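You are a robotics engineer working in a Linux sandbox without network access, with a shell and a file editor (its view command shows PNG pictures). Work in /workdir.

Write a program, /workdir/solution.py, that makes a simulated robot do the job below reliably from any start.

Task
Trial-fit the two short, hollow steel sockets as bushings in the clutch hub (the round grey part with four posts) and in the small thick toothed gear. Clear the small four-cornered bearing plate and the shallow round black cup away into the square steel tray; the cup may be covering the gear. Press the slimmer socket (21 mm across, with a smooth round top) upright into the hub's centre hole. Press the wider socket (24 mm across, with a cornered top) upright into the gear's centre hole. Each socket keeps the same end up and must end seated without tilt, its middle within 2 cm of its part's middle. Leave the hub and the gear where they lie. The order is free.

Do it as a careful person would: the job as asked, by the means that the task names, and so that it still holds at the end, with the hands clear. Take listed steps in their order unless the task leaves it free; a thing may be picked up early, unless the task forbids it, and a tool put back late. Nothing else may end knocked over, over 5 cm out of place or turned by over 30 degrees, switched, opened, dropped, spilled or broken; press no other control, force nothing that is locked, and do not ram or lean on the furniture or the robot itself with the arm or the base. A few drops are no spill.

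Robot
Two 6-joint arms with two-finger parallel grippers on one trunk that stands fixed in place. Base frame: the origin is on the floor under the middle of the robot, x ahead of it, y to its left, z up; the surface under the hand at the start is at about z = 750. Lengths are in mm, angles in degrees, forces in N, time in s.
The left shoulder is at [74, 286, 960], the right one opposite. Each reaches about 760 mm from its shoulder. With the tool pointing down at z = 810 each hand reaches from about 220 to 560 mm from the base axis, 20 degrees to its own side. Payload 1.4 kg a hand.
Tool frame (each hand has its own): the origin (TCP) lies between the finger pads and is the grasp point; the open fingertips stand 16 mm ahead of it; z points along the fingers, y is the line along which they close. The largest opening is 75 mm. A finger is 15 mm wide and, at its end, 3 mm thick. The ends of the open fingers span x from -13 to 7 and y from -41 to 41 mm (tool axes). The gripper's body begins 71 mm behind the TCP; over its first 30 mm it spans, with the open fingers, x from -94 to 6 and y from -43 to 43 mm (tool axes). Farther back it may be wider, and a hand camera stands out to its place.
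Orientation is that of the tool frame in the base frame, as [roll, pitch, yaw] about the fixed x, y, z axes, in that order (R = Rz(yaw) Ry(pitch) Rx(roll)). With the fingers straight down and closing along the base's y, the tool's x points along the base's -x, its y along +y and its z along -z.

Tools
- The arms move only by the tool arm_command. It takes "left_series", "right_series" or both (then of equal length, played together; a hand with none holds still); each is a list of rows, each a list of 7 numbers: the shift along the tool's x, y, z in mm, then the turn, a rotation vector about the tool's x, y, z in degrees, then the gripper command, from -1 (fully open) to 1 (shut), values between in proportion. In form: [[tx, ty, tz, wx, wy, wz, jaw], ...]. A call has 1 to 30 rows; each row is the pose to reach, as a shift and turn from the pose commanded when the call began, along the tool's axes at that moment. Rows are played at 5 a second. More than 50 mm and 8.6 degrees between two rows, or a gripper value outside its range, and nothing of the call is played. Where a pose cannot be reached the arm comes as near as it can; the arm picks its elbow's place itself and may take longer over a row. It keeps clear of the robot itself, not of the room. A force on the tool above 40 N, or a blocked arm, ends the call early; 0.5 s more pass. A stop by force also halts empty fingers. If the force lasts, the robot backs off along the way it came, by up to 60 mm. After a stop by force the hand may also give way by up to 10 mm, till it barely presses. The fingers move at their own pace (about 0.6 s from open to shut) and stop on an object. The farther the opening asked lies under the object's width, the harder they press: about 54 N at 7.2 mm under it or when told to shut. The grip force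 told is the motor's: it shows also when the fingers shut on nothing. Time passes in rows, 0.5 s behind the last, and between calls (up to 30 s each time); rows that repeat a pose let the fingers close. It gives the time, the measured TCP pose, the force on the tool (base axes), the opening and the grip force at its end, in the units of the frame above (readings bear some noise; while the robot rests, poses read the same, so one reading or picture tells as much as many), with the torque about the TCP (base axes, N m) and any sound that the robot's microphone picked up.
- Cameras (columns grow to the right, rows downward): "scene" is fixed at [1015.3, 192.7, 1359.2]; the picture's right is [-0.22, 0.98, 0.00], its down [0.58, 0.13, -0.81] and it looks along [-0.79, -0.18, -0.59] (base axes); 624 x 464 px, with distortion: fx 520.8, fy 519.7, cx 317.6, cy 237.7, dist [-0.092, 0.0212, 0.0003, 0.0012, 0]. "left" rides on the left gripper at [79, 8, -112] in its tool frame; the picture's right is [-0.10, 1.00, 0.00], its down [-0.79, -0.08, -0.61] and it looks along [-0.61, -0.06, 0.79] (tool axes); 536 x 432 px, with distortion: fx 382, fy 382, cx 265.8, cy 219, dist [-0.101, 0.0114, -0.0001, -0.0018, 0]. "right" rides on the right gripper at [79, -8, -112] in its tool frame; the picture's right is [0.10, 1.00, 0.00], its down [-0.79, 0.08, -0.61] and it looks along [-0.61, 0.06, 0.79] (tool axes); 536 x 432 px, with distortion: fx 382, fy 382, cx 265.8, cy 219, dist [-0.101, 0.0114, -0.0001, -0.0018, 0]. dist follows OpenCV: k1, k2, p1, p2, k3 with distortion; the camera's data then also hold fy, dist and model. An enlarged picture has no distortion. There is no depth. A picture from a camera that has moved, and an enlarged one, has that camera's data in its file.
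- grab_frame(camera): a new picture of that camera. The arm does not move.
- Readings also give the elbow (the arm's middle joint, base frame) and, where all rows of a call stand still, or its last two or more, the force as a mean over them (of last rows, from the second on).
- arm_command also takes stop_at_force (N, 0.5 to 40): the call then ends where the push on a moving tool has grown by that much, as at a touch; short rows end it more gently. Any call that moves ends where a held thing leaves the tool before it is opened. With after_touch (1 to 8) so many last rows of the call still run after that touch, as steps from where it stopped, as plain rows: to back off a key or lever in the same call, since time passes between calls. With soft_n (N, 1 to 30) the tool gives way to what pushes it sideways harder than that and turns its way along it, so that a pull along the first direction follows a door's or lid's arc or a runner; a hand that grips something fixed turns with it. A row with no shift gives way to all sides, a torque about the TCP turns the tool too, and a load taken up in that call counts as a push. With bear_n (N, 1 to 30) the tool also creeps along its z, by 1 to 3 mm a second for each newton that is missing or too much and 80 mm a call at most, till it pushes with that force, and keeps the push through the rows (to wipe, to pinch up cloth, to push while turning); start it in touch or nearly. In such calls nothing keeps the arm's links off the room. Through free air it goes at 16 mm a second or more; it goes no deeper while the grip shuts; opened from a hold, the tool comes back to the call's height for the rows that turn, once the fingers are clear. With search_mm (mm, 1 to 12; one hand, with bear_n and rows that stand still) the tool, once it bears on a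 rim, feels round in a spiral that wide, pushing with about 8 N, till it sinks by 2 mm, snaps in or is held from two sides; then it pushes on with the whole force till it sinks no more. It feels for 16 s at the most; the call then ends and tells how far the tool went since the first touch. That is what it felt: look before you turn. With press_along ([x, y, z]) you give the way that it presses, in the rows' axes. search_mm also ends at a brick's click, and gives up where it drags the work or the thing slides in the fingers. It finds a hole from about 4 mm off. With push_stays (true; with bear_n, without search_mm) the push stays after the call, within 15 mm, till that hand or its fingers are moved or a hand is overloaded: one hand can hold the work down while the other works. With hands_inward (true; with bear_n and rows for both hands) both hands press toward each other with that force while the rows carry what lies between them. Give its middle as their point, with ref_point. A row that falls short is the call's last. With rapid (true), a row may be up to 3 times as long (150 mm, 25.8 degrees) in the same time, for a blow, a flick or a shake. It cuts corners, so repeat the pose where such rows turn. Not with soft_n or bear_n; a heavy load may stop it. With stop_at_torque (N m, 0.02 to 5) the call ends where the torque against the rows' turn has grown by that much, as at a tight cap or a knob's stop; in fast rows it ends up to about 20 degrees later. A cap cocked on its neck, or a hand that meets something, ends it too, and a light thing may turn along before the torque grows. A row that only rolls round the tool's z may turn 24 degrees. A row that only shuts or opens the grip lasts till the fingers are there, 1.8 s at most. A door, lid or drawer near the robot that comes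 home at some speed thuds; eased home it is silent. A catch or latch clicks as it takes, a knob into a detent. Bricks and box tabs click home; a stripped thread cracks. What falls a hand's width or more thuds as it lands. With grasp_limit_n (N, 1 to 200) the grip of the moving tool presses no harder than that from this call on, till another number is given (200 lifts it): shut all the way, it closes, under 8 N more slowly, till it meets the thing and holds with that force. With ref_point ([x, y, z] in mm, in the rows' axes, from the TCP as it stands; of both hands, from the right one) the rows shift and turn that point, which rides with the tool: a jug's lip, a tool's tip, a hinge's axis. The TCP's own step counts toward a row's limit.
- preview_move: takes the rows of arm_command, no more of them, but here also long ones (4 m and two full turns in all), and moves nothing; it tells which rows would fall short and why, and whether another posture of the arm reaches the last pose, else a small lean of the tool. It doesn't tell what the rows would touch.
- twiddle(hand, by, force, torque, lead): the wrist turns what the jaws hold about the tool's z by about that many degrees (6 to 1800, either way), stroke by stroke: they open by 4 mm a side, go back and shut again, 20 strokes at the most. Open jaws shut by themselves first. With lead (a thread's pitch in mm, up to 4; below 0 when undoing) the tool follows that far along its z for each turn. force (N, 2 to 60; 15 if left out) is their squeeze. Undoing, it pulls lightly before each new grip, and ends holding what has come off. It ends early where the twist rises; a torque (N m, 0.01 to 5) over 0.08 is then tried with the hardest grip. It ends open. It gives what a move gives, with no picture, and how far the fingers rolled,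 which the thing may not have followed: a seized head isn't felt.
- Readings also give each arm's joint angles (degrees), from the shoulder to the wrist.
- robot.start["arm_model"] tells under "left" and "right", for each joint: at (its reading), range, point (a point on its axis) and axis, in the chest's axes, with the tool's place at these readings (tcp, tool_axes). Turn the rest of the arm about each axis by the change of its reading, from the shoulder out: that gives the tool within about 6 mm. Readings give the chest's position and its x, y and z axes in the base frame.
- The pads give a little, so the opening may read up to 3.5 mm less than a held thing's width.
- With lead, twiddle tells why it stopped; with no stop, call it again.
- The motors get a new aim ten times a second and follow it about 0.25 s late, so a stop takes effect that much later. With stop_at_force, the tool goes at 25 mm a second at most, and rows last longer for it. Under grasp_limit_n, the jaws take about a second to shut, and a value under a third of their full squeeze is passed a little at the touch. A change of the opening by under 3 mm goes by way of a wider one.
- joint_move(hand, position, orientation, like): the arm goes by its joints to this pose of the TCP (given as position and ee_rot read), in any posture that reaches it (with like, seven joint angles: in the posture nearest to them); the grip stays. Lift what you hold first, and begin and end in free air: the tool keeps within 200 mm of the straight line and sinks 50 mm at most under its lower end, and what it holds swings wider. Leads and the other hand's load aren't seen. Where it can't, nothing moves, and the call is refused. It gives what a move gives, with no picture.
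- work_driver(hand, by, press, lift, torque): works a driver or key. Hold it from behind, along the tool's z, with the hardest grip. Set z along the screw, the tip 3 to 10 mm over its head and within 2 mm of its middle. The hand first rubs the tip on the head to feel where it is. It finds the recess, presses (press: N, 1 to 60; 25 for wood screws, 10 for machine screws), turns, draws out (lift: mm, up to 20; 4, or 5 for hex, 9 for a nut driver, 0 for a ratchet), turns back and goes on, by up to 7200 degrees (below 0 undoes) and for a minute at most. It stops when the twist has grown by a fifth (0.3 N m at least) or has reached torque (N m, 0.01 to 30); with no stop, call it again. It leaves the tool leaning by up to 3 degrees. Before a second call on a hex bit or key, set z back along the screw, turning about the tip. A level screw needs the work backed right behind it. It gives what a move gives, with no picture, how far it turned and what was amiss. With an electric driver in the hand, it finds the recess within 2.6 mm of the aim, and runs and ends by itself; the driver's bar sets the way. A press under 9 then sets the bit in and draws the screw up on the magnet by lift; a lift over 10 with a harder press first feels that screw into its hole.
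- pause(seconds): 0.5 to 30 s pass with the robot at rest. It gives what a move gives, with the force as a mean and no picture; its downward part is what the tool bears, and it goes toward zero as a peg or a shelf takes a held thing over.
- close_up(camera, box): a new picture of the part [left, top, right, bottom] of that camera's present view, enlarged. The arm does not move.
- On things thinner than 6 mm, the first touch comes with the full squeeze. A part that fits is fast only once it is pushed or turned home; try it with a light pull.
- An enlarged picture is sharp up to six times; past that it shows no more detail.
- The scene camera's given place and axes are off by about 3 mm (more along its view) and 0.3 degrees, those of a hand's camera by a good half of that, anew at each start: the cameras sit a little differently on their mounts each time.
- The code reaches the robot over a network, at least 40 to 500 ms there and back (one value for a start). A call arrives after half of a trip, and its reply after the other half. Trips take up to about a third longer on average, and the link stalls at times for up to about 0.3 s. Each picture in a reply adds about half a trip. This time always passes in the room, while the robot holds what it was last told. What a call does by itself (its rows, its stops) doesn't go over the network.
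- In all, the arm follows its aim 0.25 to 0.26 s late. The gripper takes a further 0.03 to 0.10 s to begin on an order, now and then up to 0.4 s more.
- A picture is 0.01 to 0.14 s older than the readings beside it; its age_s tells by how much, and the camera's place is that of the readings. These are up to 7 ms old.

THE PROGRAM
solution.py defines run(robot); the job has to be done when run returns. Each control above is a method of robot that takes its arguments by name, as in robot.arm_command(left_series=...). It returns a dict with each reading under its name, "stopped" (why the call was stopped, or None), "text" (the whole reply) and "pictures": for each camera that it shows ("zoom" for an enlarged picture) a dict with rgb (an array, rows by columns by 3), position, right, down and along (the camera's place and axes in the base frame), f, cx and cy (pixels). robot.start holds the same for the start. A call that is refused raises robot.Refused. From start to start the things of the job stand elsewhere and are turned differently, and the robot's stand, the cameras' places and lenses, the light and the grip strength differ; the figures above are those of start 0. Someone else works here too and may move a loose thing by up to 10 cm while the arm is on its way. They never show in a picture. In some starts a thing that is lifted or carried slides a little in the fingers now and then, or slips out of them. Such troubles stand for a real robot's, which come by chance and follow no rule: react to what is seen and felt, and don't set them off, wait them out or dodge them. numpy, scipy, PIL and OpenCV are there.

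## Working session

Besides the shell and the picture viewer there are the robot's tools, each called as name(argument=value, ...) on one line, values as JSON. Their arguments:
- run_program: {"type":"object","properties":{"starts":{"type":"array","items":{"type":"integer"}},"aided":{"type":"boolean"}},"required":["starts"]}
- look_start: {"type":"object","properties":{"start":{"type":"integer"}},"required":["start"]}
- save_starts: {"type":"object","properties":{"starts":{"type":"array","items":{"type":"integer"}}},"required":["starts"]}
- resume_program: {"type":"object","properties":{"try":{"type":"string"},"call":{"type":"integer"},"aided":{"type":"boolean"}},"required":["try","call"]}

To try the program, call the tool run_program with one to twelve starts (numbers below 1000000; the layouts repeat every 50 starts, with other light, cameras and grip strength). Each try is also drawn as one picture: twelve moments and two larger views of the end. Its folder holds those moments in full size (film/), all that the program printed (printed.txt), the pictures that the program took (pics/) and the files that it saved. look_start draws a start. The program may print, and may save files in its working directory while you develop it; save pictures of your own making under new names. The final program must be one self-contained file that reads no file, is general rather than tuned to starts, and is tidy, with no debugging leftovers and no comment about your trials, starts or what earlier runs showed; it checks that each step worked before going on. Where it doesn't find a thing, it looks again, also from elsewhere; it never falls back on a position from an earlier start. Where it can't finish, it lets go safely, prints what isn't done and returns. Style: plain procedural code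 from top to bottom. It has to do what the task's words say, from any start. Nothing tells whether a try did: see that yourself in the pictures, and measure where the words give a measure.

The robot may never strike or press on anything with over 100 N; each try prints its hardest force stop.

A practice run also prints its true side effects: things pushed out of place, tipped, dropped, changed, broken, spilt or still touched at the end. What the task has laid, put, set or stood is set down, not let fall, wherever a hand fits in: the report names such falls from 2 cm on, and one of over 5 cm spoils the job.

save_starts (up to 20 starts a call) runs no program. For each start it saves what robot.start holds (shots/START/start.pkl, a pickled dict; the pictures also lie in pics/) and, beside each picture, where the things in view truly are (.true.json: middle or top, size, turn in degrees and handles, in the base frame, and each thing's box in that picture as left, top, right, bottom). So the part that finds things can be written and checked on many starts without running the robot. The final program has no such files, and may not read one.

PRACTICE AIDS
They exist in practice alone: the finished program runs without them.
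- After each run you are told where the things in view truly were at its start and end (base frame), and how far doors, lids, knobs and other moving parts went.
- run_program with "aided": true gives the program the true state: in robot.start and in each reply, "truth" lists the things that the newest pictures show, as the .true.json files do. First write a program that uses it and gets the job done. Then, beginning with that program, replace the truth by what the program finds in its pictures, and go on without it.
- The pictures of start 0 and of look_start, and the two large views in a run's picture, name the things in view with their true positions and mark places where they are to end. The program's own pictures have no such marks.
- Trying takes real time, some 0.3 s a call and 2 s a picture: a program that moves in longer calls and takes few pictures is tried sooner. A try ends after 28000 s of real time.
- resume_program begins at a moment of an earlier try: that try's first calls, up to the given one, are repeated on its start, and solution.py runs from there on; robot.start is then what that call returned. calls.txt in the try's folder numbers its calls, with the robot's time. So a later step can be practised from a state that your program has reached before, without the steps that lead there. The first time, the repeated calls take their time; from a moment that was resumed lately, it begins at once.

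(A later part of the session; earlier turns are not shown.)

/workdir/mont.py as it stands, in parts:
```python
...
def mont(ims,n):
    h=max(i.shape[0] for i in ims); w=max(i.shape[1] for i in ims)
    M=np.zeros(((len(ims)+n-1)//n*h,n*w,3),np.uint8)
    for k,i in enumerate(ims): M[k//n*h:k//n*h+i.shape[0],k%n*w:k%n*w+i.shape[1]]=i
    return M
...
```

View /workdir/v/a.png

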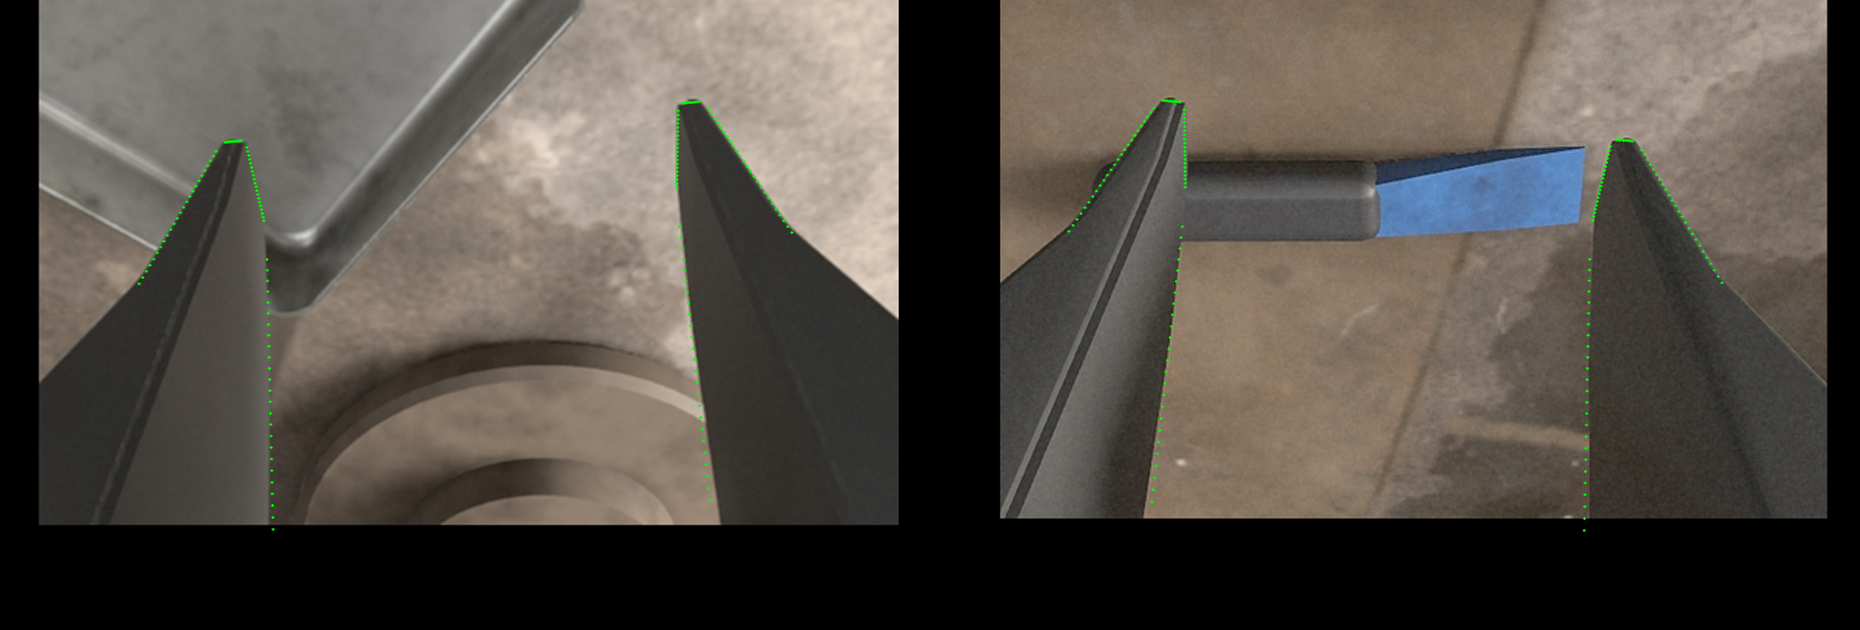

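```bash
cd /workdir && ls && ls runs && cat src/10_vision.py
```

```text
dev
kin.py
mf.py
mont.py
pics
runs
shots
solution.py
src
start0
summ.py
summ2.py
t1.py
t2.py
t3.py
t4.py
t5.py
v
003_start0
003_start1
004_start0
004_start1
005_start1
005_start5
006_start0
007_start0
import cv2
import numpy as np
from scipy.optimize import least_squares
from scipy.spatial.transform import Rotation

TABLE = 750.0
UP = np.array([0.0, 0.0, 1.0])
HANDS = ("left", "right")
BASE = {"left": np.array([60.0, 300.0, 960.0]), "right": np.array([60.0, -300.0, 960.0])}


# ---------------------------------------------------------------- geometry

def turn(vector):
    """Rotation matrix of a rotation vector in degrees."""
    return cv2.Rodrigues(np.radians(np.asarray(vector, float)))[0]


def turn_vector(rot):
    return Rotation.from_matrix(rot).as_rotvec(degrees=True)


def norm(vectors):
    return np.linalg.norm(vectors, axis=-1)


def unit(vectors):
    return vectors / (norm(vectors)[..., None] + 1e-9)


def bearing(vector):
    return np.degrees(np.arctan2(vector[1], vector[0]))


def wrap(angle, period):
    return (angle + period / 2) % period - period / 2


def nudged(thing, change):
    """A copy of a camera or part, shifted by change[:3] and turned by change[3:]."""
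    return dict(thing, pos=thing["pos"] + change[:3], rot=turn(change[3:]) @ thing["rot"])


# ---------------------------------------------------------------- cameras

def view_of(picture):
    u, _, vt = np.linalg.svd(np.array([picture["right"], picture["down"], picture["along"]], float).T)
    return {"rgb": np.asarray(picture["rgb"], np.float32),
            "pos": np.array(picture["position"], float), "rot": u @ vt,
            "f": np.array([picture["f"], picture.get("fy", picture["f"])], float),
            "c": np.array([picture["cx"], picture["cy"]], float),
            "dist": np.array(picture.get("dist", np.zeros(5)), float)}


def project(view, points):
    local = (np.asarray(points, float) - view["pos"]) @ view["rot"]
    depth = np.maximum(local[..., 2], 1.0)
    x, y = np.clip(local[..., 0] / depth, -1.5, 1.5), np.clip(local[..., 1] / depth, -1.5, 1.5)
    if view["dist"].any():
        k1, k2, p1, p2, k3 = view["dist"]
        r2 = x * x + y * y
        gain = 1 + r2 * (k1 + r2 * (k2 + r2 * k3))
        x, y = (x * gain + 2 * p1 * x * y + p2 * (r2 + 2 * x * x),
                y * gain + p1 * (r2 + 2 * y * y) + 2 * p2 * x * y)
    return np.stack([x, y], -1) * view["f"] + view["c"]


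def on_level(view, pixels, z):
    """Where the rays through these pixels meet the horizontal plane at height z."""
    lens = np.array([[view["f"][0], 0, view["c"][0]], [0, view["f"][1], view["c"][1]], [0, 0, 1]])
    flat = cv2.undistortPoints(np.asarray(pixels, float).reshape(-1, 1, 2), lens, view["dist"])[:, 0]
    rays = np.c_[flat, np.ones(len(flat))] @ view["rot"].T
    return view["pos"] + rays * ((z - view["pos"][2]) / np.minimum(rays[:, 2:], -0.05))


def in_picture(view, pixels, border=3):
    size = np.array(view["rgb"].shape[1::-1])
    return ((pixels >= border) & (pixels < size - 1 - border)).all(-1)


def sample(image, pixels):
    return cv2.remap(image, pixels.astype(np.float32), None, cv2.INTER_LINEAR, borderMode=cv2.BORDER_REPLICATE)


def blur(image, sigma):
    return cv2.GaussianBlur(image, (0, 0), sigma)


def top_view(view, image, corner, shape, cell, z):
    """The plane at height z as seen from straight above (rows along x), and where it is in view."""
    points = np.empty((*shape, 3))
    points[..., 0] = corner[0] + cell * np.arange(shape[0])[:, None]
    points[..., 1] = corner[1] + cell * np.arange(shape[1])
    points[..., 2] = z
    pixels = project(view, points)
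    return sample(image, pixels), in_picture(view, pixels)


def stitched(tiles):
    """One large picture from overlapping enlargements of a fixed camera."""
    f = np.mean([tile["f"][0] for tile in tiles])
    size = np.array(tiles[0]["rgb"].shape[1::-1])
    low = np.min([-tile["c"] / tile["f"] for tile in tiles], 0) * f
    high = np.max([(size - tile["c"]) / tile["f"] for tile in tiles], 0) * f
    ramps = [np.minimum(np.arange(n), np.arange(n)[::-1]).clip(0, 40) for n in size]
    feather = np.outer(ramps[1], ramps[0]).astype(np.float32)[..., None]
    total = 0
    for tile in tiles:
        scale = f / tile["f"]
        place = np.c_[np.diag(scale), -tile["c"] * scale - low]
        total = total + cv2.warpAffine(np.dstack([tile["rgb"] * feather, feather]), place, (high - low).astype(int))
    return dict(tiles[0], rgb=total[..., :3] / (total[..., 3:] + 1e-6), f=np.array([f, f]), c=-low)


# ---------------------------------------------------------------- locating a camera by the bench's grain

MAP_CORNER = np.array([-50.0, -850.0])
MAP_CELL = 0.75
MAP_SHAPE = np.array([1400, 2260])


def grain(view, corner, shape):
    """The fine mottling of the bench top, freed of shading."""
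    grey, seen = top_view(view, blur(view["rgb"].mean(2), 0.6), corner, shape, MAP_CELL, TABLE)
    weight = seen.astype(np.float32)
    fine, coarse = (blur(np.log(grey + 12) * weight, s) / (blur(weight, s) + 1e-6) for s in (1.2, 5.3))
    return np.tanh((fine - coarse) / 0.05) * weight


def peak_offset(before, peak, after):
    return 0.5 * (after - before) / np.maximum(2 * peak - before - after, 1e-6)


def grain_matches(view, chart, search, stride):
    """Pixels of the view, and the places on the chart that show the same patch of bench."""
    half = 18
    middle = on_level(view, [[view["c"][0], 100]], TABLE)[0, :2]
    span = min(1.2 * (view["pos"][2] - TABLE) + 80, 280)
    low, high = (np.clip((middle + s - MAP_CORNER) / MAP_CELL, search, MAP_SHAPE - search).astype(int)
                 for s in (-span, span))
    found = []
    if (high - low).min() > 2 * half:
        seen = grain(view, MAP_CORNER + low * MAP_CELL, high - low)
        for i in range(half, seen.shape[0] - half, stride):
            for j in range(half, seen.shape[1] - half, stride):
                patch = seen[i - half:i + half + 1, j - half:j + half + 1]
                if np.count_nonzero(patch) < 0.99 * patch.size:
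                    continue
                row, col, wide = low[0] + i, low[1] + j, half + search
                fit = cv2.matchTemplate(chart[row - wide:row + wide + 1, col - wide:col + wide + 1], patch,
                                        cv2.TM_CCOEFF_NORMED)
                _, best, _, (q, p) = cv2.minMaxLoc(fit)
                if best > 0.5 and 0 < min(p, q) and max(p, q) < 2 * search:
                    found.append([row, col, row - search + p + peak_offset(*fit[p - 1:p + 2, q]),
                                  col - search + q + peak_offset(*fit[p, q - 1:q + 2])])
    places = MAP_CORNER + np.reshape(found, (-1, 2, 2)) * MAP_CELL
    places = np.concatenate([places, np.full((len(places), 2, 1), TABLE)], -1)
    return places[:, 0], places[:, 1]


def located(view, chart, searches):
    """The view with its camera where the bench's grain shows it to be, or None."""
    change = np.zeros(6)
    for search in searches:
        guess = nudged(view, change)
        expected, places = grain_matches(guess, chart, search, 26 if search > 10 else 16)
        if len(places) < 12:
            return None
        if search > 10:
            keep = cv2.findHomography(expected[:, :2], places[:, :2], cv2.RANSAC, 2.0)[1].ravel() > 0
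            expected, places = expected[keep], places[keep]
        pixels = project(guess, expected)

        def misfit(x):
            return np.r_[(project(nudged(view, x), places) - pixels).ravel(), x / 50]

        change = least_squares(misfit, change, loss="soft_l1", f_scale=0.5).x
        change = least_squares(misfit, change, loss="cauchy", f_scale=0.25).x
    agreeing = (norm(misfit(change)[:-6].reshape(-1, 2)) < 0.8).sum()
    return dict(nudged(view, change), agreeing=agreeing) if agreeing >= 30 and norm(change[3:]) < 14 else None


# ---------------------------------------------------------------- the parts' edges

def ring(radius, z, near_side=False, middle=(0, 0)):
    """Rows of [point, tangent, flag]; flagged edges show only on the side that faces the camera."""
    a = np.linspace(0, 2 * np.pi, int(np.clip(6 * radius, 24, 150)), endpoint=False)
    zero = 0 * a
    return np.c_[middle[0] + radius * np.cos(a), middle[1] + radius * np.sin(a), zero + z,
                 -np.sin(a), np.cos(a), zero, zero + near_side]


def line(start, end, count):
    tangent = unit(np.subtract(end, start).astype(float))
    return np.c_[np.linspace(start, end, count), np.tile(tangent, (count, 1)), np.zeros(count)]


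def all_round(edges, times):
    spins = [turn([0, 0, 360 * k / times]).T for k in range(times)]
    return np.vstack([np.c_[edges[:, :3] @ spin, edges[:, 3:6] @ spin, edges[:, 6]] for spin in spins])


SOCKET_RADIUS = 9.2
EDGES = {
    "hub": np.vstack([ring(12.6, 18), ring(37.2, 21), ring(51.3, 5.5), ring(55.6, 5.5)]),
    "cup": np.vstack([ring(27.9, 13.5), ring(24.5, 13.5), ring(11, 7.5), ring(6, 7.5)]),
    "gear": np.vstack([ring(27.9, 13.5)]),
    "plate": np.vstack([ring(9.6, 11), ring(13.4, 11), ring(15.6, 11),
                        all_round(np.vstack([line([26.2, -17, 5], [26.2, 17, 5], 30),
                                             ring(5.9, 5, middle=(17.5, 17.5)),
                                             ring(3.3, 5, middle=(17.5, 17.5))]), 4)]),
    "tray": all_round(line([84, -68, 39], [84, 68, 39], 70), 4),
    "stool": np.vstack([ring(55, 167)]),
    "socket": np.vstack([ring(SOCKET_RADIUS, 26.3), ring(SOCKET_RADIUS, 0.7, True), ring(SOCKET_RADIUS, 9.5, True)]),
}
YAWS = {"plate": np.arange(0, 90, 4.0), "tray": np.arange(0, 90, 2.0)}


def outline(view, part):
    """Points and tangents of those edges of the part that face the camera."""
    edges = part["edges"] if "edges" in part else EDGES[part["kind"]]
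    eye = (view["pos"] - part["pos"]) @ part["rot"]
    facing = (np.cross(edges[:, 3:6], UP) * (eye - edges[:, :3])).sum(1) > 0
    edges = edges[facing | (edges[:, 6] == 0)]
    if part["kind"] == "socket":
        flank = SOCKET_RADIUS * unit(np.cross(eye, UP))
        count = int(2 + 24 * norm(unit(eye)[:2]))
        edges = np.vstack([edges] + [line(s * flank + 2 * UP, s * flank + 25 * UP, count) for s in (-1, 1)])
    return part["pos"] + edges[:, :3] @ part["rot"].T, edges[:, 3:6] @ part["rot"].T


def edge_field(rgb, sigma):
    """Edge directions as doubled-angle vectors, and their squared strength, over all three colours."""
    logs = blur(np.log(rgb + 12), sigma)
    gx, gy = cv2.Scharr(logs, -1, 1, 0) / 32, cv2.Scharr(logs, -1, 0, 1) / 32
    mean = np.full((1, 3), 1 / 3, np.float32)
    xx, yy, xy = (cv2.transform(product, mean) for product in (gx * gx, gy * gy, gx * gy))
    return np.dstack([xx - yy, 2 * xy, xx + yy])


def candidates(view, kind, low, high, count, foot=TABLE):
    """The places between the corners low and high where the picture's edges best match the part's."""
    cell = 1.5 if kind in ("tray", "stool") else 0.7
    edges = EDGES[kind][EDGES[kind][:, 6] == 0]
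    half = int(norm(edges[:, :2]).max() / cell) + 3
    corner = np.asarray(low[:2]) - half * cell
    shape = ((np.asarray(high[:2]) - low[:2]) / cell).astype(int) + 2 * half + 1
    pixels_per_cell = cell * view["f"][0] / norm(view["pos"] - np.r_[corner + shape * cell / 2, foot])
    image = blur(view["rgb"], 0.4 * pixels_per_cell)
    fields = {}
    for z in np.unique(edges[:, 2]):
        rgb, seen = top_view(view, image, corner, shape, cell, foot + z)
        field = edge_field(rgb, 0.5)
        fields[z] = [blur(field[..., k] * seen / (field[..., 2] + 0.04 ** 2), 0.7) for k in (0, 1)]
    best, best_yaw = np.full(shape, -1, np.float32), np.zeros(shape, np.float32)
    for yaw in YAWS.get(kind, [0.0]):
        spin = turn([0, 0, yaw]).T
        cells = np.round(edges[:, :3] @ spin / cell).astype(int) + half
        tx, ty, _ = (edges[:, 3:6] @ spin).T
        match = 0
        for z, field in fields.items():
            for layer, weight in zip(field, (tx * tx - ty * ty, -2 * tx * ty)):
                kernel = np.zeros((2 * half + 1, 2 * half + 1), np.float32)
                np.add.at(kernel, (cells[:, 0], cells[:, 1]), weight * (edges[:, 2] == z) / len(edges))
                match = match + cv2.filter2D(layer, -1, kernel)
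        best_yaw[match > best] = yaw
        best = np.maximum(best, match)
    best, best_yaw = best[half:-half, half:-half].copy(), best_yaw[half:-half, half:-half]
    found = []
    for _ in range(count):
        _, match, _, (j, i) = cv2.minMaxLoc(best)
        if match > 0.1:
            found.append({"kind": kind, "pos": np.array([low[0] + i * cell, low[1] + j * cell, foot]),
                          "rot": turn([0, 0, best_yaw[i, j]]), "match": match})
        cv2.circle(best, (j, i), max(3, half // 5), -1, -1)
    return found


def edge_profiles(view, part, offsets):
    """For each visible model point: its pixel, its normal, and the edge strength across it."""
    if "field" not in view:
        view["field"] = edge_field(view["rgb"], 0.9)
    points, tangents = outline(view, part)
    pixels = project(view, points)
    normals = unit(project(view, points + 0.1 * tangents) - pixels) @ [[0, 1], [-1, 0]]
    keep = in_picture(view, pixels)
    if "hidden" in view:
        keep &= sample(view["hidden"], pixels[None])[0] == 0
    field = sample(view["field"], pixels[:, None] + normals[:, None] * offsets[:, None])
    nx, ny = normals.T[..., None]
    across = field[..., 0] * (nx * nx - ny * ny) + field[..., 1] * 2 * nx * ny
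    return points[keep], pixels[keep], normals[keep], across[keep], field[keep, :, 2], keep.mean()


def fitted(views, part, freedom=None):
    """The part moved onto the pictures' edges, with a score from 0 to 1 for how well they agree.

    freedom tells how far each of the six coordinates may be expected to change."""
    if freedom is None:
        freedom = [5, 5, 0, 0, 0, 5 * (part["kind"] in YAWS)]
    x = np.zeros(6)
    for reach in (1.6, 1.0, 0.6):
        now = nudged(part, x * freedom)
        terms = []
        for view in views:
            scale = view["f"][0] / norm(part["pos"] - view["pos"])
            offsets = np.linspace(-1, 1, 17) * max(reach * scale, 2.0)
            points, pixels, normals, across, power, _ = edge_profiles(view, now, offsets)
            strength = across / np.sqrt(power + 1e-6)
            rows, k = np.arange(len(points)), strength[:, 1:-1].argmax(1) + 1
            peak = strength[rows, k].clip(0)
            fine = peak_offset(strength[rows, k - 1], peak, strength[rows, k + 1]).clip(-1, 1)
            targets = pixels + normals * (offsets[k] + fine * (offsets[1] - offsets[0]))[:, None]
            terms.append((view, (points - now["pos"]) @ now["rot"], targets,
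                          normals * (peak / (peak + 0.02) / scale)[:, None]))

        def misfit(x):
            moved = nudged(part, x * freedom)
            return np.concatenate([0.3 * x] + [
                ((project(view, moved["pos"] + local @ moved["rot"].T) - targets) * weights).sum(1)
                for view, local, targets, weights in terms])

        x = least_squares(misfit, x, loss="soft_l1", f_scale=0.1).x
    part = nudged(part, x * freedom)
    scores = []
    for view in views:
        scale = view["f"][0] / norm(part["pos"] - view["pos"])
        _, _, _, across, power, shown = edge_profiles(view, part, np.linspace(-1, 1, 5) * max(0.3 * scale, 0.7))
        scores.append((across / (power + 0.02 ** 2)).max(1).mean() if shown > 0.3 else 0.0)
    return dict(part, score=float(np.mean(scores)))
```

```bash
cd /workdir && cat src/20_arm.py && cat dev/hook.py && cat dev/exp1.py && cat dev/util.py && cat mont.py mf.py
```

```text
# ---------------------------------------------------------------- the arms' geometry

DOWN = np.diag([-1.0, 1.0, -1.0])
WRIST = np.array([-44.0, 0.0, -166.4])
SHOULDER_OUT, UPPER_ARM, FOREARM, WRIST_LINK = 20.0, 264.0, 252.3, 73.7
JOINT_LOW = np.array([-120.0, -30, 16, -65, -75, -110])
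JOINT_HIGH = np.array([120.0, 110, 150, 98, 75, 110])
JOINT_SLACK = np.array([0.2, 0.55, 0.42, 0.33, 0.25, 0.35])
FULL_GAP = 75.0
TIP = 16.0


def attitude(heading, lean):
    """Tool axes with the fingers closing level, leaning outward along the heading."""
    return turn([0, 0, heading]) @ turn([0, -lean, 0]) @ DOWN


def joints_of(hand, pose):
    """Swing, shoulder, elbow (0 when stretched), wrist pitch, wrist yaw and roll for a tool pose."""
    wrist = pose["pos"] + pose["rot"] @ WRIST - BASE[hand]
    swing = bearing(wrist)
    pitch, yaw, roll = Rotation.from_matrix(turn([0, 0, -swing]) @ pose["rot"] @ DOWN).as_euler("YXZ")
    out = norm(wrist[:2]) - SHOULDER_OUT + WRIST_LINK * np.sin(pitch)
    up = wrist[2] + WRIST_LINK * np.cos(pitch)
    elbow = np.arccos(np.clip((out ** 2 + up ** 2 - UPPER_ARM ** 2 - FOREARM ** 2) / (2 * UPPER_ARM * FOREARM), -1, 1))
    shoulder = np.arctan2(out, up) - np.arctan2(FOREARM * np.sin(elbow), UPPER_ARM + FOREARM * np.cos(elbow))
    return np.r_[swing, np.degrees([shoulder, elbow, np.pi + pitch - shoulder - elbow, yaw, roll])]


def pose_of(hand, joints):
    shoulder, forearm, link = np.radians(np.cumsum(joints[1:4]))
    wrist = sum(length * np.array([np.sin(a), 0, np.cos(a)])
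                for length, a in ((UPPER_ARM, shoulder), (FOREARM, forearm), (WRIST_LINK, link)))
    swing = turn([0, 0, joints[0]])
    rot = swing @ turn([0, np.degrees(link) - 180, 0]) @ turn([joints[4], 0, 0]) @ turn([0, 0, joints[5]]) @ DOWN
    return {"pos": BASE[hand] + swing @ (wrist + [SHOULDER_OUT, 0, 0]) - rot @ WRIST, "rot": rot}


def folded(swing):
    return np.array([swing, 9.0, 74.0, 94.0, 0.0, 0.0])


def shifted(pose, shift):
    return dict(pose, pos=pose["pos"] + shift)


def compose(frame, local):
    return dict(local, pos=frame["pos"] + frame["rot"] @ local["pos"], rot=frame["rot"] @ local["rot"])


def relative(frame, pose):
    return dict(pose, pos=(pose["pos"] - frame["pos"]) @ frame["rot"], rot=frame["rot"].T @ pose["rot"])


def finger_sections(gap, side):
    """Corners of cross-sections of one finger in the tool frame, from its tip to its root."""
    return np.array([[[x, side * (gap / 2 + y), z] for x in (back, 7) for y in (0, thick)]
                     for z, back, thick in ((TIP, -8, 3), (-14, -32, 8), (-45, -56, 19), (-68, -92, 26))], float)


def finger_edges(gap):
    edges = []
    for side in (-1, 1):
        for start, end, count in (([4.2, 0, 14.5], [-4.8, 0, 14.5], 20), ([-9.8, 0, 11.5], [-30.8, 0.1, -15.5], 25),
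                                  ([6.2, 3.15, 12.5], [6.2, 7, -11.5], 25), ([6.2, 0.8, 14.8], [6.2, 2.2, 14.8], 10)):
            edges.append(line(*(np.add([start, end], [0, gap / 2, 0]) * [1, side, 1]), count))
    return np.vstack(edges)


def gripper_points(gap):
    """Points on the fingers, and points on the gripper's body, camera and rod, in the tool frame."""
    fingers = []
    for side in (-1, 1):
        sections = finger_sections(gap, side)
        edges = np.vstack([np.linspace(a, b, 6) for a, b in zip(sections, sections[1:])])
        fingers.append(np.linspace(edges[:, :2], edges[:, 2:], 4).reshape(-1, 3))
    body = [[x, y, z] for x in np.linspace(-94, 7, 6) for y in np.linspace(-62, 62, 7) for z in (-71, -100)]
    camera = [[86 + x, y, -121 + z] for x, z in ((-17, 0), (17, 0), (0, 17), (9, 9)) for y in (-20, 0, 20)]
    rod = [[x, y, -116] for x in (10, 30, 50) for y in (-12, 12)]
    return np.vstack(fingers), np.array(body + camera + rod, float)


# ---------------------------------------------------------------- knowing where a hand is

def read_pose(job, hand):
    reading = job["reading"]
    return {"pos": np.array(reading[hand + "_position"], float),
            "rot": Rotation.from_euler("xyz", reading[hand + "_ee_rot"], degrees=True).as_matrix()}


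def gap_of(job, hand):
    return job["reading"][hand + "_finger_gap"]


def corrected(job, hand, pose):
    """The true pose that goes with a pose as the motors read it."""
    return {"pos": pose["pos"] + job[hand]["shift"], "rot": pose["rot"] @ job[hand]["twist"]}


def true_pose(job, hand):
    return corrected(job, hand, read_pose(job, hand))


def joints_for(job, hand, pose):
    """The joint readings at which the tool truly has this pose."""
    return joints_of(hand, {"pos": pose["pos"] - job[hand]["shift"], "rot": pose["rot"] @ job[hand]["twist"].T})


def close_up(job, camera, view, point, radius):
    """An enlargement of the view round a point, with the camera where the view has it."""
    size = np.array(view["rgb"].shape[1::-1], float)
    half = np.clip(radius * view["f"][0] / norm(point - view["pos"]) / size[1], 1 / 12, 1 / 2) * size
    middle = np.clip(project(view, point), half, size - half)
    box = [int(round(v)) for v in np.r_[middle - half, middle + half]]
    zoom = view_of(job["robot"].close_up(camera=camera, box=box)["pictures"]["zoom"])
    return compose(view, relative(view.get("as_read", view), zoom))


def with_gripper_hidden(view, tool, gap):
    hidden = np.zeros(view["rgb"].shape[:2], np.uint8)
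    solids = [np.array([[x, y, z] for x in (-94, 7) for y in (-70, 70) for z in (-62, -90)], float)]
    for side in (-1, 1):
        sections = finger_sections(gap - 1, side)
        solids += [np.vstack(pair) for pair in zip(sections, sections[1:])]
    for solid in solids:
        pixels = project(view, tool["pos"] + solid @ tool["rot"].T)
        cv2.fillConvexPoly(hidden, cv2.convexHull(pixels.astype(np.int32)), 255)
    return dict(view, hidden=hidden)


def measure_mount(job, hand):
    """Find from the fingertips in its picture how the hand's camera sits on the gripper."""
    tool = read_pose(job, hand)
    view = view_of(job["robot"].grab_frame(camera=hand)["pictures"][hand])
    zoom = close_up(job, hand, view, tool["pos"], 42)
    fingers = dict(tool, kind="fingers", edges=finger_edges(gap_of(job, hand)))
    slide = [3, 3, 3, 0, 0, 0]
    fingers = max((fitted([zoom], shifted(fingers, zoom["rot"] @ [a, b, 0]), slide)
                   for a in (-2.5, 0, 2.5) for b in (-2.5, 0, 2.5)), key=lambda f: f["score"])
    fingers = fitted([zoom], fitted([zoom], fingers, slide), slide)
    if fingers["score"] > job[hand].get("mount", {"score": -1})["score"]:
        job[hand]["mount"] = relative(zoom, dict(tool, score=fingers["score"],
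                                                 pos=(fingers if fingers["score"] > 0.6 else tool)["pos"]))


def look(job, hand, searches=(24, 3)):
    """A picture from the hand's camera; where the bench's grain is recognised, it corrects the hand's pose."""
    arm = job[hand]
    raw = view_of(job["robot"].grab_frame(camera=hand)["pictures"][hand])
    camera_on_tool = relative(arm["mount"], dict(raw, pos=np.zeros(3), rot=np.eye(3)))
    guess = compose(true_pose(job, hand), camera_on_tool)
    view = located(guess, job["chart"], searches) or located(guess, job["chart"], (80, 8, 3))
    if view:
        tool, read = compose(view, arm["mount"]), read_pose(job, hand)
        arm["shift"], arm["twist"] = tool["pos"] - read["pos"], read["rot"].T @ tool["rot"]
    view = dict(view or guess, sure=bool(view), as_read={"pos": raw["pos"], "rot": raw["rot"]})
    return with_gripper_hidden(view, true_pose(job, hand), gap_of(job, hand))


# ---------------------------------------------------------------- moving

def play(job, hand, rows, **options):
    """Send rows of six numbers with the hand's present grip. True if nothing stopped them."""
    jaw = float(np.clip(1 - 2 * job[hand]["gap"] / FULL_GAP, -1, 1))
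    options[hand + "_series"] = [[float(v) for v in row] + [jaw] for row in rows]
    job["reading"] = job["robot"].arm_command(**options)
    return not job["reading"]["stopped"]


def set_gap(job, hand, gap, **options):
    job[hand]["gap"] = gap
    return play(job, hand, np.zeros((3, 6)), **options)


def follow(job, hand, path, **options):
    """Go through joint positions. Each joint's command leads by what its friction holds back."""
    arm = job[hand]
    for first in range(0, len(path), 30):
        last = joints_of(hand, read_pose(job, hand))
        lead = arm["lead"]
        start = pose_of(hand, last + lead)
        rows = []
        for joints in path[first:first + 30]:
            lead = np.clip(lead + 6 * (joints - last), np.minimum(-JOINT_SLACK, lead), np.maximum(JOINT_SLACK, lead))
            step = relative(start, pose_of(hand, joints + lead))
            rows.append(np.r_[step["pos"], turn_vector(step["rot"])])
            last = joints
        if not play(job, hand, rows, **options):
            arm["lead"] = np.zeros(6)
            return False
        arm["lead"] = np.clip(last + lead - joints_of(hand, read_pose(job, hand)), -2 * JOINT_SLACK, 2 * JOINT_SLACK)
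    return True


def straight(job, hand, goal, step=8.0, **options):
    """Move the tool along a straight line to a true pose."""
    start = true_pose(job, hand)
    change = np.r_[goal["pos"] - start["pos"], turn_vector(goal["rot"] @ start["rot"].T)]
    count = int(max(norm(change[:3]) / step, norm(change[3:]) / 4)) + 2
    path = [joints_for(job, hand, nudged(start, change * k / count)) for k in range(1, count + 1)]
    return follow(job, hand, path, **options)


def joint_path(hand, stations):
    """Joint positions through the stations, spaced to suit one row each."""
    path = []
    for a, b in zip(stations, stations[1:]):
        poses = [pose_of(hand, joints) for joints in np.linspace(a, b, 9)]
        steps = [relative(p, q) for p, q in zip(poses, poses[1:])]
        count = int(8 * max(max(norm(s["pos"]) / 24, norm(turn_vector(s["rot"])) / 5) for s in steps)) + 2
        path += list(np.linspace(a, b, count)[1:])
    return path


def settle(job, hand, goal, within=0.6):
    """Bring the tool to a true pose, checking by the hand's camera. Gives the last view."""
    for _ in range(6):
        straight(job, hand, goal)
        view = look(job, hand, (8,))
        miss = relative(goal, true_pose(job, hand))
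        if norm((goal["rot"] @ miss["pos"]) * [1, 1, 0.6]) < within and norm(turn_vector(miss["rot"])) < 1.5 * within:
            break
    return view

# ======== development hooks
import pickle,time,sys
np.set_printoptions(precision=1,suppress=True,linewidth=200)
LOG=open('log.txt','w')
def log(*a): print(*a,file=LOG,flush=True)
NAMES={'clutch lifter plate':'plate','steel soaking tray':'tray','socket21':'slim','socket24':'wide','clutch hub':'hub','oil spinner cup':'cup','primary drive gear':'gear','low round stool':'stool'}
TR={}
def note_truth(r):
    for t in r.get('truth') or []:
        n=t['name']
        if n=='socket': n+=str(int(t['size'][0]))
        if n in NAMES:
            n=NAMES[n]; k=lambda t:(t['centre'],t['yaw'],t['tilt'])
            if n not in TR or k(TR[n])!=k(t): log('      TRUE',n,*k(t),t['foot_top_z'])
            TR[n]=t
class Spy:
    def __init__(s,robot): s.r=robot; s.start=robot.start; s.Refused=robot.Refused; s.n=0; s.pic=0; note_truth(s.start)
    def __getattr__(s,name):
        def f(**kw):
            r=getattr(s.r,name)(**kw); s.n+=1
            if r.get('pictures'): s.pic+=1
            if name=='arm_command':
                h='left' if 'left_series' in kw else 'right'; o={k:v for k,v in kw.items() if 'series' not in k}
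                ex={k:v for k,v in r.items() if not k.startswith(('left_','right_','chest')) and 'joints allow' not in k and k not in('text','truth','pictures','clock') and v is not None}
                log('  #%d t%.0f'%(s.n,r['clock']),h[0],len(kw[h+'_series']),r[h+'_position'],'F',r[h+'_ft_force'],'gap',r[h+'_finger_gap'],r[h+'_gripper_force'],o or '',ex or '')
            note_truth(r); r.pop('truth',None)
            return r
        return f
_look=look
def look(job,hand,*a):
    v=_look(job,hand,*a); p=true_pose(job,hand)
    log('    look pic',job['robot'].pic,hand[0],v.get('agreeing'),'tool',p['pos'],Rotation.from_matrix(p['rot']@DOWN).as_euler('ZYX',degrees=True),'shift',job[hand]['shift'],turn_vector(job[hand]['twist']))
    return v
def new_job(robot):
    job={'robot':robot,'reading':robot.start,'parts':{}}
    for h in HANDS: job[h]={'shift':np.zeros(3),'twist':np.eye(3),'lead':np.zeros(6),'gap':75.}
    return job
def park(job,h):
    q=joints_of(h,read_pose(job,h)); follow(job,h,joint_path(h,[q,folded(q[0]),folded(75 if h=='left' else -75)]))
def go(job,h,pose,via=False):
    q=joints_of(h,read_pose(job,h)); g=joints_for(job,h,pose); follow(job,h,joint_path(h,[q]+[folded(g[0])]*via+[g]))
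def at(h,p,lean,low):
    R=attitude(bearing(p-BASE[h]),lean); pos=np.r_[p[:2],0]-R@[0,0,13]; pos[2]=low-(R@[7,0,TIP])[2]
    return dict(pos=pos,rot=R)
def run(robot):
    robot=Spy(robot); job=new_job(robot)
    for h in HANDS: measure_mount(job,h); log(job[h]['mount']); park(job,h)
    sc=view_of(robot.grab_frame(camera='scene')['pictures']['scene'])
    V=stitched([view_of(robot.close_up(camera='scene',box=[x,y,x+178,y+132])['pictures']['zoom']) for x in np.linspace(0,624-178,4) for y in np.linspace(0,464-132,4)])
    job['chart']=grain(V,MAP_CORNER,MAP_SHAPE)
    P={k:fitted([V],candidates(V,k,np.array([150,-600]),np.array([800,600]),1,f)[0]) for k,f in(('hub',750),('cup',764.8),('tray',750))}
    off=P['hub']['pos']-TR['hub']['centre']; off[2]=0; log('off',off)
    h='right'
    g=at(h,P['cup']['pos'],20,767); go(job,h,shifted(g,55*UP),True); look(job,h); settle(job,h,shifted(g,22*UP),1); settle(job,h,g)
    set_gap(job,h,0); straight(job,h,shifted(g,55*UP)); look(job,h)
    t=P['tray']['pos']; t=t-unit(t-BASE[h])*40
    g=at(h,t,20,755); go(job,h,shifted(g,65*UP)); look(job,h); settle(job,h,shifted(g,5*UP),1.5); straight(job,h,g); look(job,h); set_gap(job,h,66); straight(job,h,shifted(g,65*UP))
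    P['gear']=P['cup']
    for name,into,top in(('wide','gear',765),('slim','hub',782)):
        job[h]['gap']=45
        g=at(h,P[into]['pos'],0,800); go(job,h,shifted(g,20*UP)); v=settle(job,h,g,3); close_up(job,h,v,P[into]['pos'],40);log('pic',robot.pic)
        p=np.r_[(TR[name]['centre']+off)[:2],750]
        g=at(h,p,0,766); go(job,h,shifted(g,55*UP)); v=settle(job,h,shifted(g,22*UP),1.5)
        z=close_up(job,h,v,p+14*UP,25); z2=close_up(job,'scene',sc,p,25); close_up(job,'scene',sc,P[into]['pos'],25)
        s=max((fitted([z],dict(kind='socket',pos=p+[a,b,0],rot=np.eye(3))) for a in(-2,0,2) for b in(-2,0,2)),key=lambda s:s['score']); log(name,s['pos'],p,s['score'],'pic',robot.pic)
        g=at(h,s['pos'],0,766); v=settle(job,h,g); close_up(job,h,v,p+14*UP,25)
        set_gap(job,h,0); v=look(job,h); close_up(job,h,v,p+14*UP,25); held=relative(true_pose(job,h),s)
        straight(job,h,shifted(g,50*UP)); v=look(job,h); s=compose(true_pose(job,h),held); z=close_up(job,h,v,s['pos']+14*UP,25)
        s2=fitted([z],s,[2,2,2,3,3,0]); log('held',s2['pos']-s['pos'],s2['rot'][:,2]*57.3,s2['score'],'pic',robot.pic)
        g=at(h,P[into]['pos'],0,top+16); g['pos']=np.r_[P[into]['pos'][:2],top]-g['rot']@held['pos']
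        go(job,h,shifted(g,(800-top)*UP)); look(job,h); settle(job,h,shifted(g,4*UP),0.4)
        log('RESUME',robot.n); pickle.dump(dict({k:v for k,v in job.items() if k!='robot'},g=g,held=held,off=off),open(name+'.pkl','wb'))
        for k in range(10):
            p=true_pose(job,h); straight(job,h,dict(g,pos=np.r_[g['pos'][:2],p['pos'][2]-2.5])); v=look(job,h,(8,)); s=compose(true_pose(job,h),held); log('   bottom',s['pos']-off)
            if job['reading'][h+'_ft_force'][2]>18: break
        close_up(job,h,v,s['pos']+14*UP,30); close_up(job,'scene',sc,P[into]['pos'],25); log('pic',robot.pic)
        play(job,h,np.zeros((10,6)),bear_n=25); look(job,h,(8,)); log('   bottom',compose(true_pose(job,h),held)['pos']-off)
        set_gap(job,h,40); job[h]['lead']=np.zeros(6); straight(job,h,shifted(g,50*UP)); v=look(job,h); close_up(job,'scene',sc,P[into]['pos'],25); log('pic',robot.pic)
    park(job,h); robot.grab_frame(camera='scene')
import pickle,json,time,sys,glob,os
from mont import mont
np.set_printoptions(precision=2,suppress=True,linewidth=200)
NAMES={'clutch lifter plate':'plate','steel soaking tray':'tray','socket21':'slim','socket24':'wide','clutch hub':'hub','oil spinner cup':'cup','primary drive gear':'gear','low round stool':'stool'}
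def truth(tr):
    T={}
    for t in tr:
        n=t['name']
        if n=='socket': n+=str(int(t['size'][0]))
        if n in NAMES: T[NAMES[n]]=t
    return T
def loadpic(f):
    f=f.replace('.png',''); p=json.load(open(f+'.json')); p['rgb']=cv2.imread(f+'.png')[...,::-1]; return view_of(p)
def draw(view,part,size=400,text='',pts=True):
    P,_=outline(view,part); px=project(view,P); c=(px.max(0)+px.min(0))/2; h=(px.max(0)-px.min(0)).max()*0.7+5
    s=size/2/h; M=np.array([[s,0,size/2-c[0]*s],[0,s,size/2-c[1]*s]])
    im=cv2.warpAffine(view['rgb'],M,(size,size),flags=cv2.INTER_CUBIC)
    im=np.ascontiguousarray((255*(im.clip(0,255)/255)**0.7).astype(np.uint8)[...,::-1])
    if pts:
        for p in (px-c)*s+size/2: cv2.circle(im,tuple(np.round(p*8).astype(int)),6,(0,255,0),-1,cv2.LINE_AA,3)
    cv2.putText(im,text,(3,14),0,0.45,(0,255,255),1)
    return im
import cv2,sys,numpy as np,pickle
def mont(ims,n):
    h=max(i.shape[0] for i in ims); w=max(i.shape[1] for i in ims)
    M=np.zeros(((len(ims)+n-1)//n*h,n*w,3),np.uint8)
    for k,i in enumerate(ims): M[k//n*h:k//n*h+i.shape[0],k%n*w:k%n*w+i.shape[1]]=i
    return M
if __name__=='__main__':
    cam=sys.argv[1]; ims=[]
    for s in sys.argv[3:]:
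        im=pickle.load(open(f'shots/{s}/start.pkl','rb'))['pictures'][cam]['rgb'][...,::-1].copy()
        cv2.putText(im,s,(5,20),0,0.7,(0,255,255),2); ims.append(im)
    cv2.imwrite(sys.argv[2],mont(ims,3))
import sys,cv2
from mont import mont
ims=[]
for f in sys.argv[3:]:
    im=cv2.imread(f); cv2.putText(im,f.split('/')[-1][:-4],(5,15),0,0.5,(0,255,255),1); ims.append(im)
cv2.imwrite(sys.argv[1],mont(ims,int(sys.argv[2])))
```

```bash
cd /workdir && ls runs/007_start0 runs/007_start0/pics | head -150 | tr '\n' ' '; grep -n -E "pic|RESUME" runs/007_start0/log.txt | grep -v look | head -30
```

```text
runs/007_start0: calls.txt film film.png log.txt pics printed.txt slim.pkl solution.py wide.pkl  runs/007_start0/pics: 000_left.json 000_left.png 000_right.json 000_right.png 000_scene.json 000_scene.png 001_left.json 001_left.png 002_zoom.json 002_zoom.png 006_right.json 006_right.png 007_zoom.json 007_zoom.png 010_scene.json 010_scene.png 011_zoom.json 011_zoom.png 012_zoom.json 012_zoom.png 013_zoom.json 013_zoom.png 014_zoom.json 014_zoom.png 015_zoom.json 015_zoom.png 016_zoom.json 016_zoom.png 017_zoom.json 017_zoom.png 018_zoom.json 018_zoom.png 019_zoom.json 019_zoom.png 020_zoom.json 020_zoom.png 021_zoom.json 021_zoom.png 022_zoom.json 022_zoom.png 023_zoom.json 023_zoom.png 024_zoom.json 024_zoom.png 025_zoom.json 025_zoom.png 026_zoom.json 026_zoom.png 029_right.json 029_right.png 031_right.json 031_right.png 033_right.json 033_right.png 036_right.json 036_right.png 038_right.json 038_right.png 040_right.json 040_right.png 042_right.json 042_right.png 044_right.json 044_right.png 047_right.json 047_right.png 050_right.json 050_right.png 053_right.json 053_right.png 055_right.json 055_right.png 057_right.json 057_right.png 060_right.json 060_right.png 066_right.json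 066_right.png 068_right.json 068_right.png 069_zoom.json 069_zoom.png 073_right.json 073_right.png 075_right.json 075_right.png 077_right.json 077_right.png 080_right.json 080_right.png 082_right.json 082_right.png 083_zoom.json 083_zoom.png 084_zoom.json 084_zoom.png 085_zoom.json 085_zoom.png 087_right.json 087_right.png 089_right.json 089_right.png 090_zoom.json 090_zoom.png 093_right.json 093_right.png 094_zoom.json 094_zoom.png 096_right.json 096_right.png 097_zoom.json 097_zoom.png 099_right.json 099_right.png 102_right.json 102_right.png 104_right.json 104_right.png 106_right.json 106_right.png 108_right.json 108_right.png 110_right.json 110_right.png 113_right.json 113_right.png 115_right.json 115_right.png 117_right.json 117_right.png 120_right.json 120_right.png 122_right.json 122_right.png 124_right.json 124_right.png 126_right.json 126_right.png 62:pic 38
74:wide [ 280.6 -195.7  750. ] [ 282.9 -195.1  750. ] 0.6956953451794967 pic 46
85:held [-0.1  0.8  1.4] [-2.2  0.6 57.3] 0.7416080231755996 pic 53
107:RESUME 100
142:pic 72
151:pic 75
157:pic 78
168:slim [279.9 -57.3 750. ] [277.9 -55.1 750. ] 0.10430332727893184 pic 84
185:held [-0.7 -1.3  1.2] [ 0.   1.6 57.3] 0.09502815550199586 pic 95
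200:RESUME 177
231:pic 114
241:pic 117
```

```bash
cd /workdir && ls runs/007_start0/pics | grep zoom.png | tail -22 | tr '\n' ' '; cd runs/007_start0/pics && python3 -c "
import sys; sys.path.insert(0,'/workdir')
import cv2,glob
from mont import mont
fs=sorted(glob.glob('*zoom.png'))[18:]
ims=[]
for f in fs:
    im=cv2.resize(cv2.imread(f),(400,320)); cv2.putText(im,f[:3],(5,15),0,0.5,(0,255,255),1); ims.append(im)
cv2.imwrite('/workdir/v/a1.png',mont(ims,5))
"
```

```text
025_zoom.png 026_zoom.png 069_zoom.png 083_zoom.png 084_zoom.png 085_zoom.png 090_zoom.png 094_zoom.png 097_zoom.png 136_zoom.png 137_zoom.png 144_zoom.png 151_zoom.png 160_zoom.png 161_zoom.png 162_zoom.png 176_zoom.png 179_zoom.png 183_zoom.png 221_zoom.png 222_zoom.png 229_zoom.png 
```

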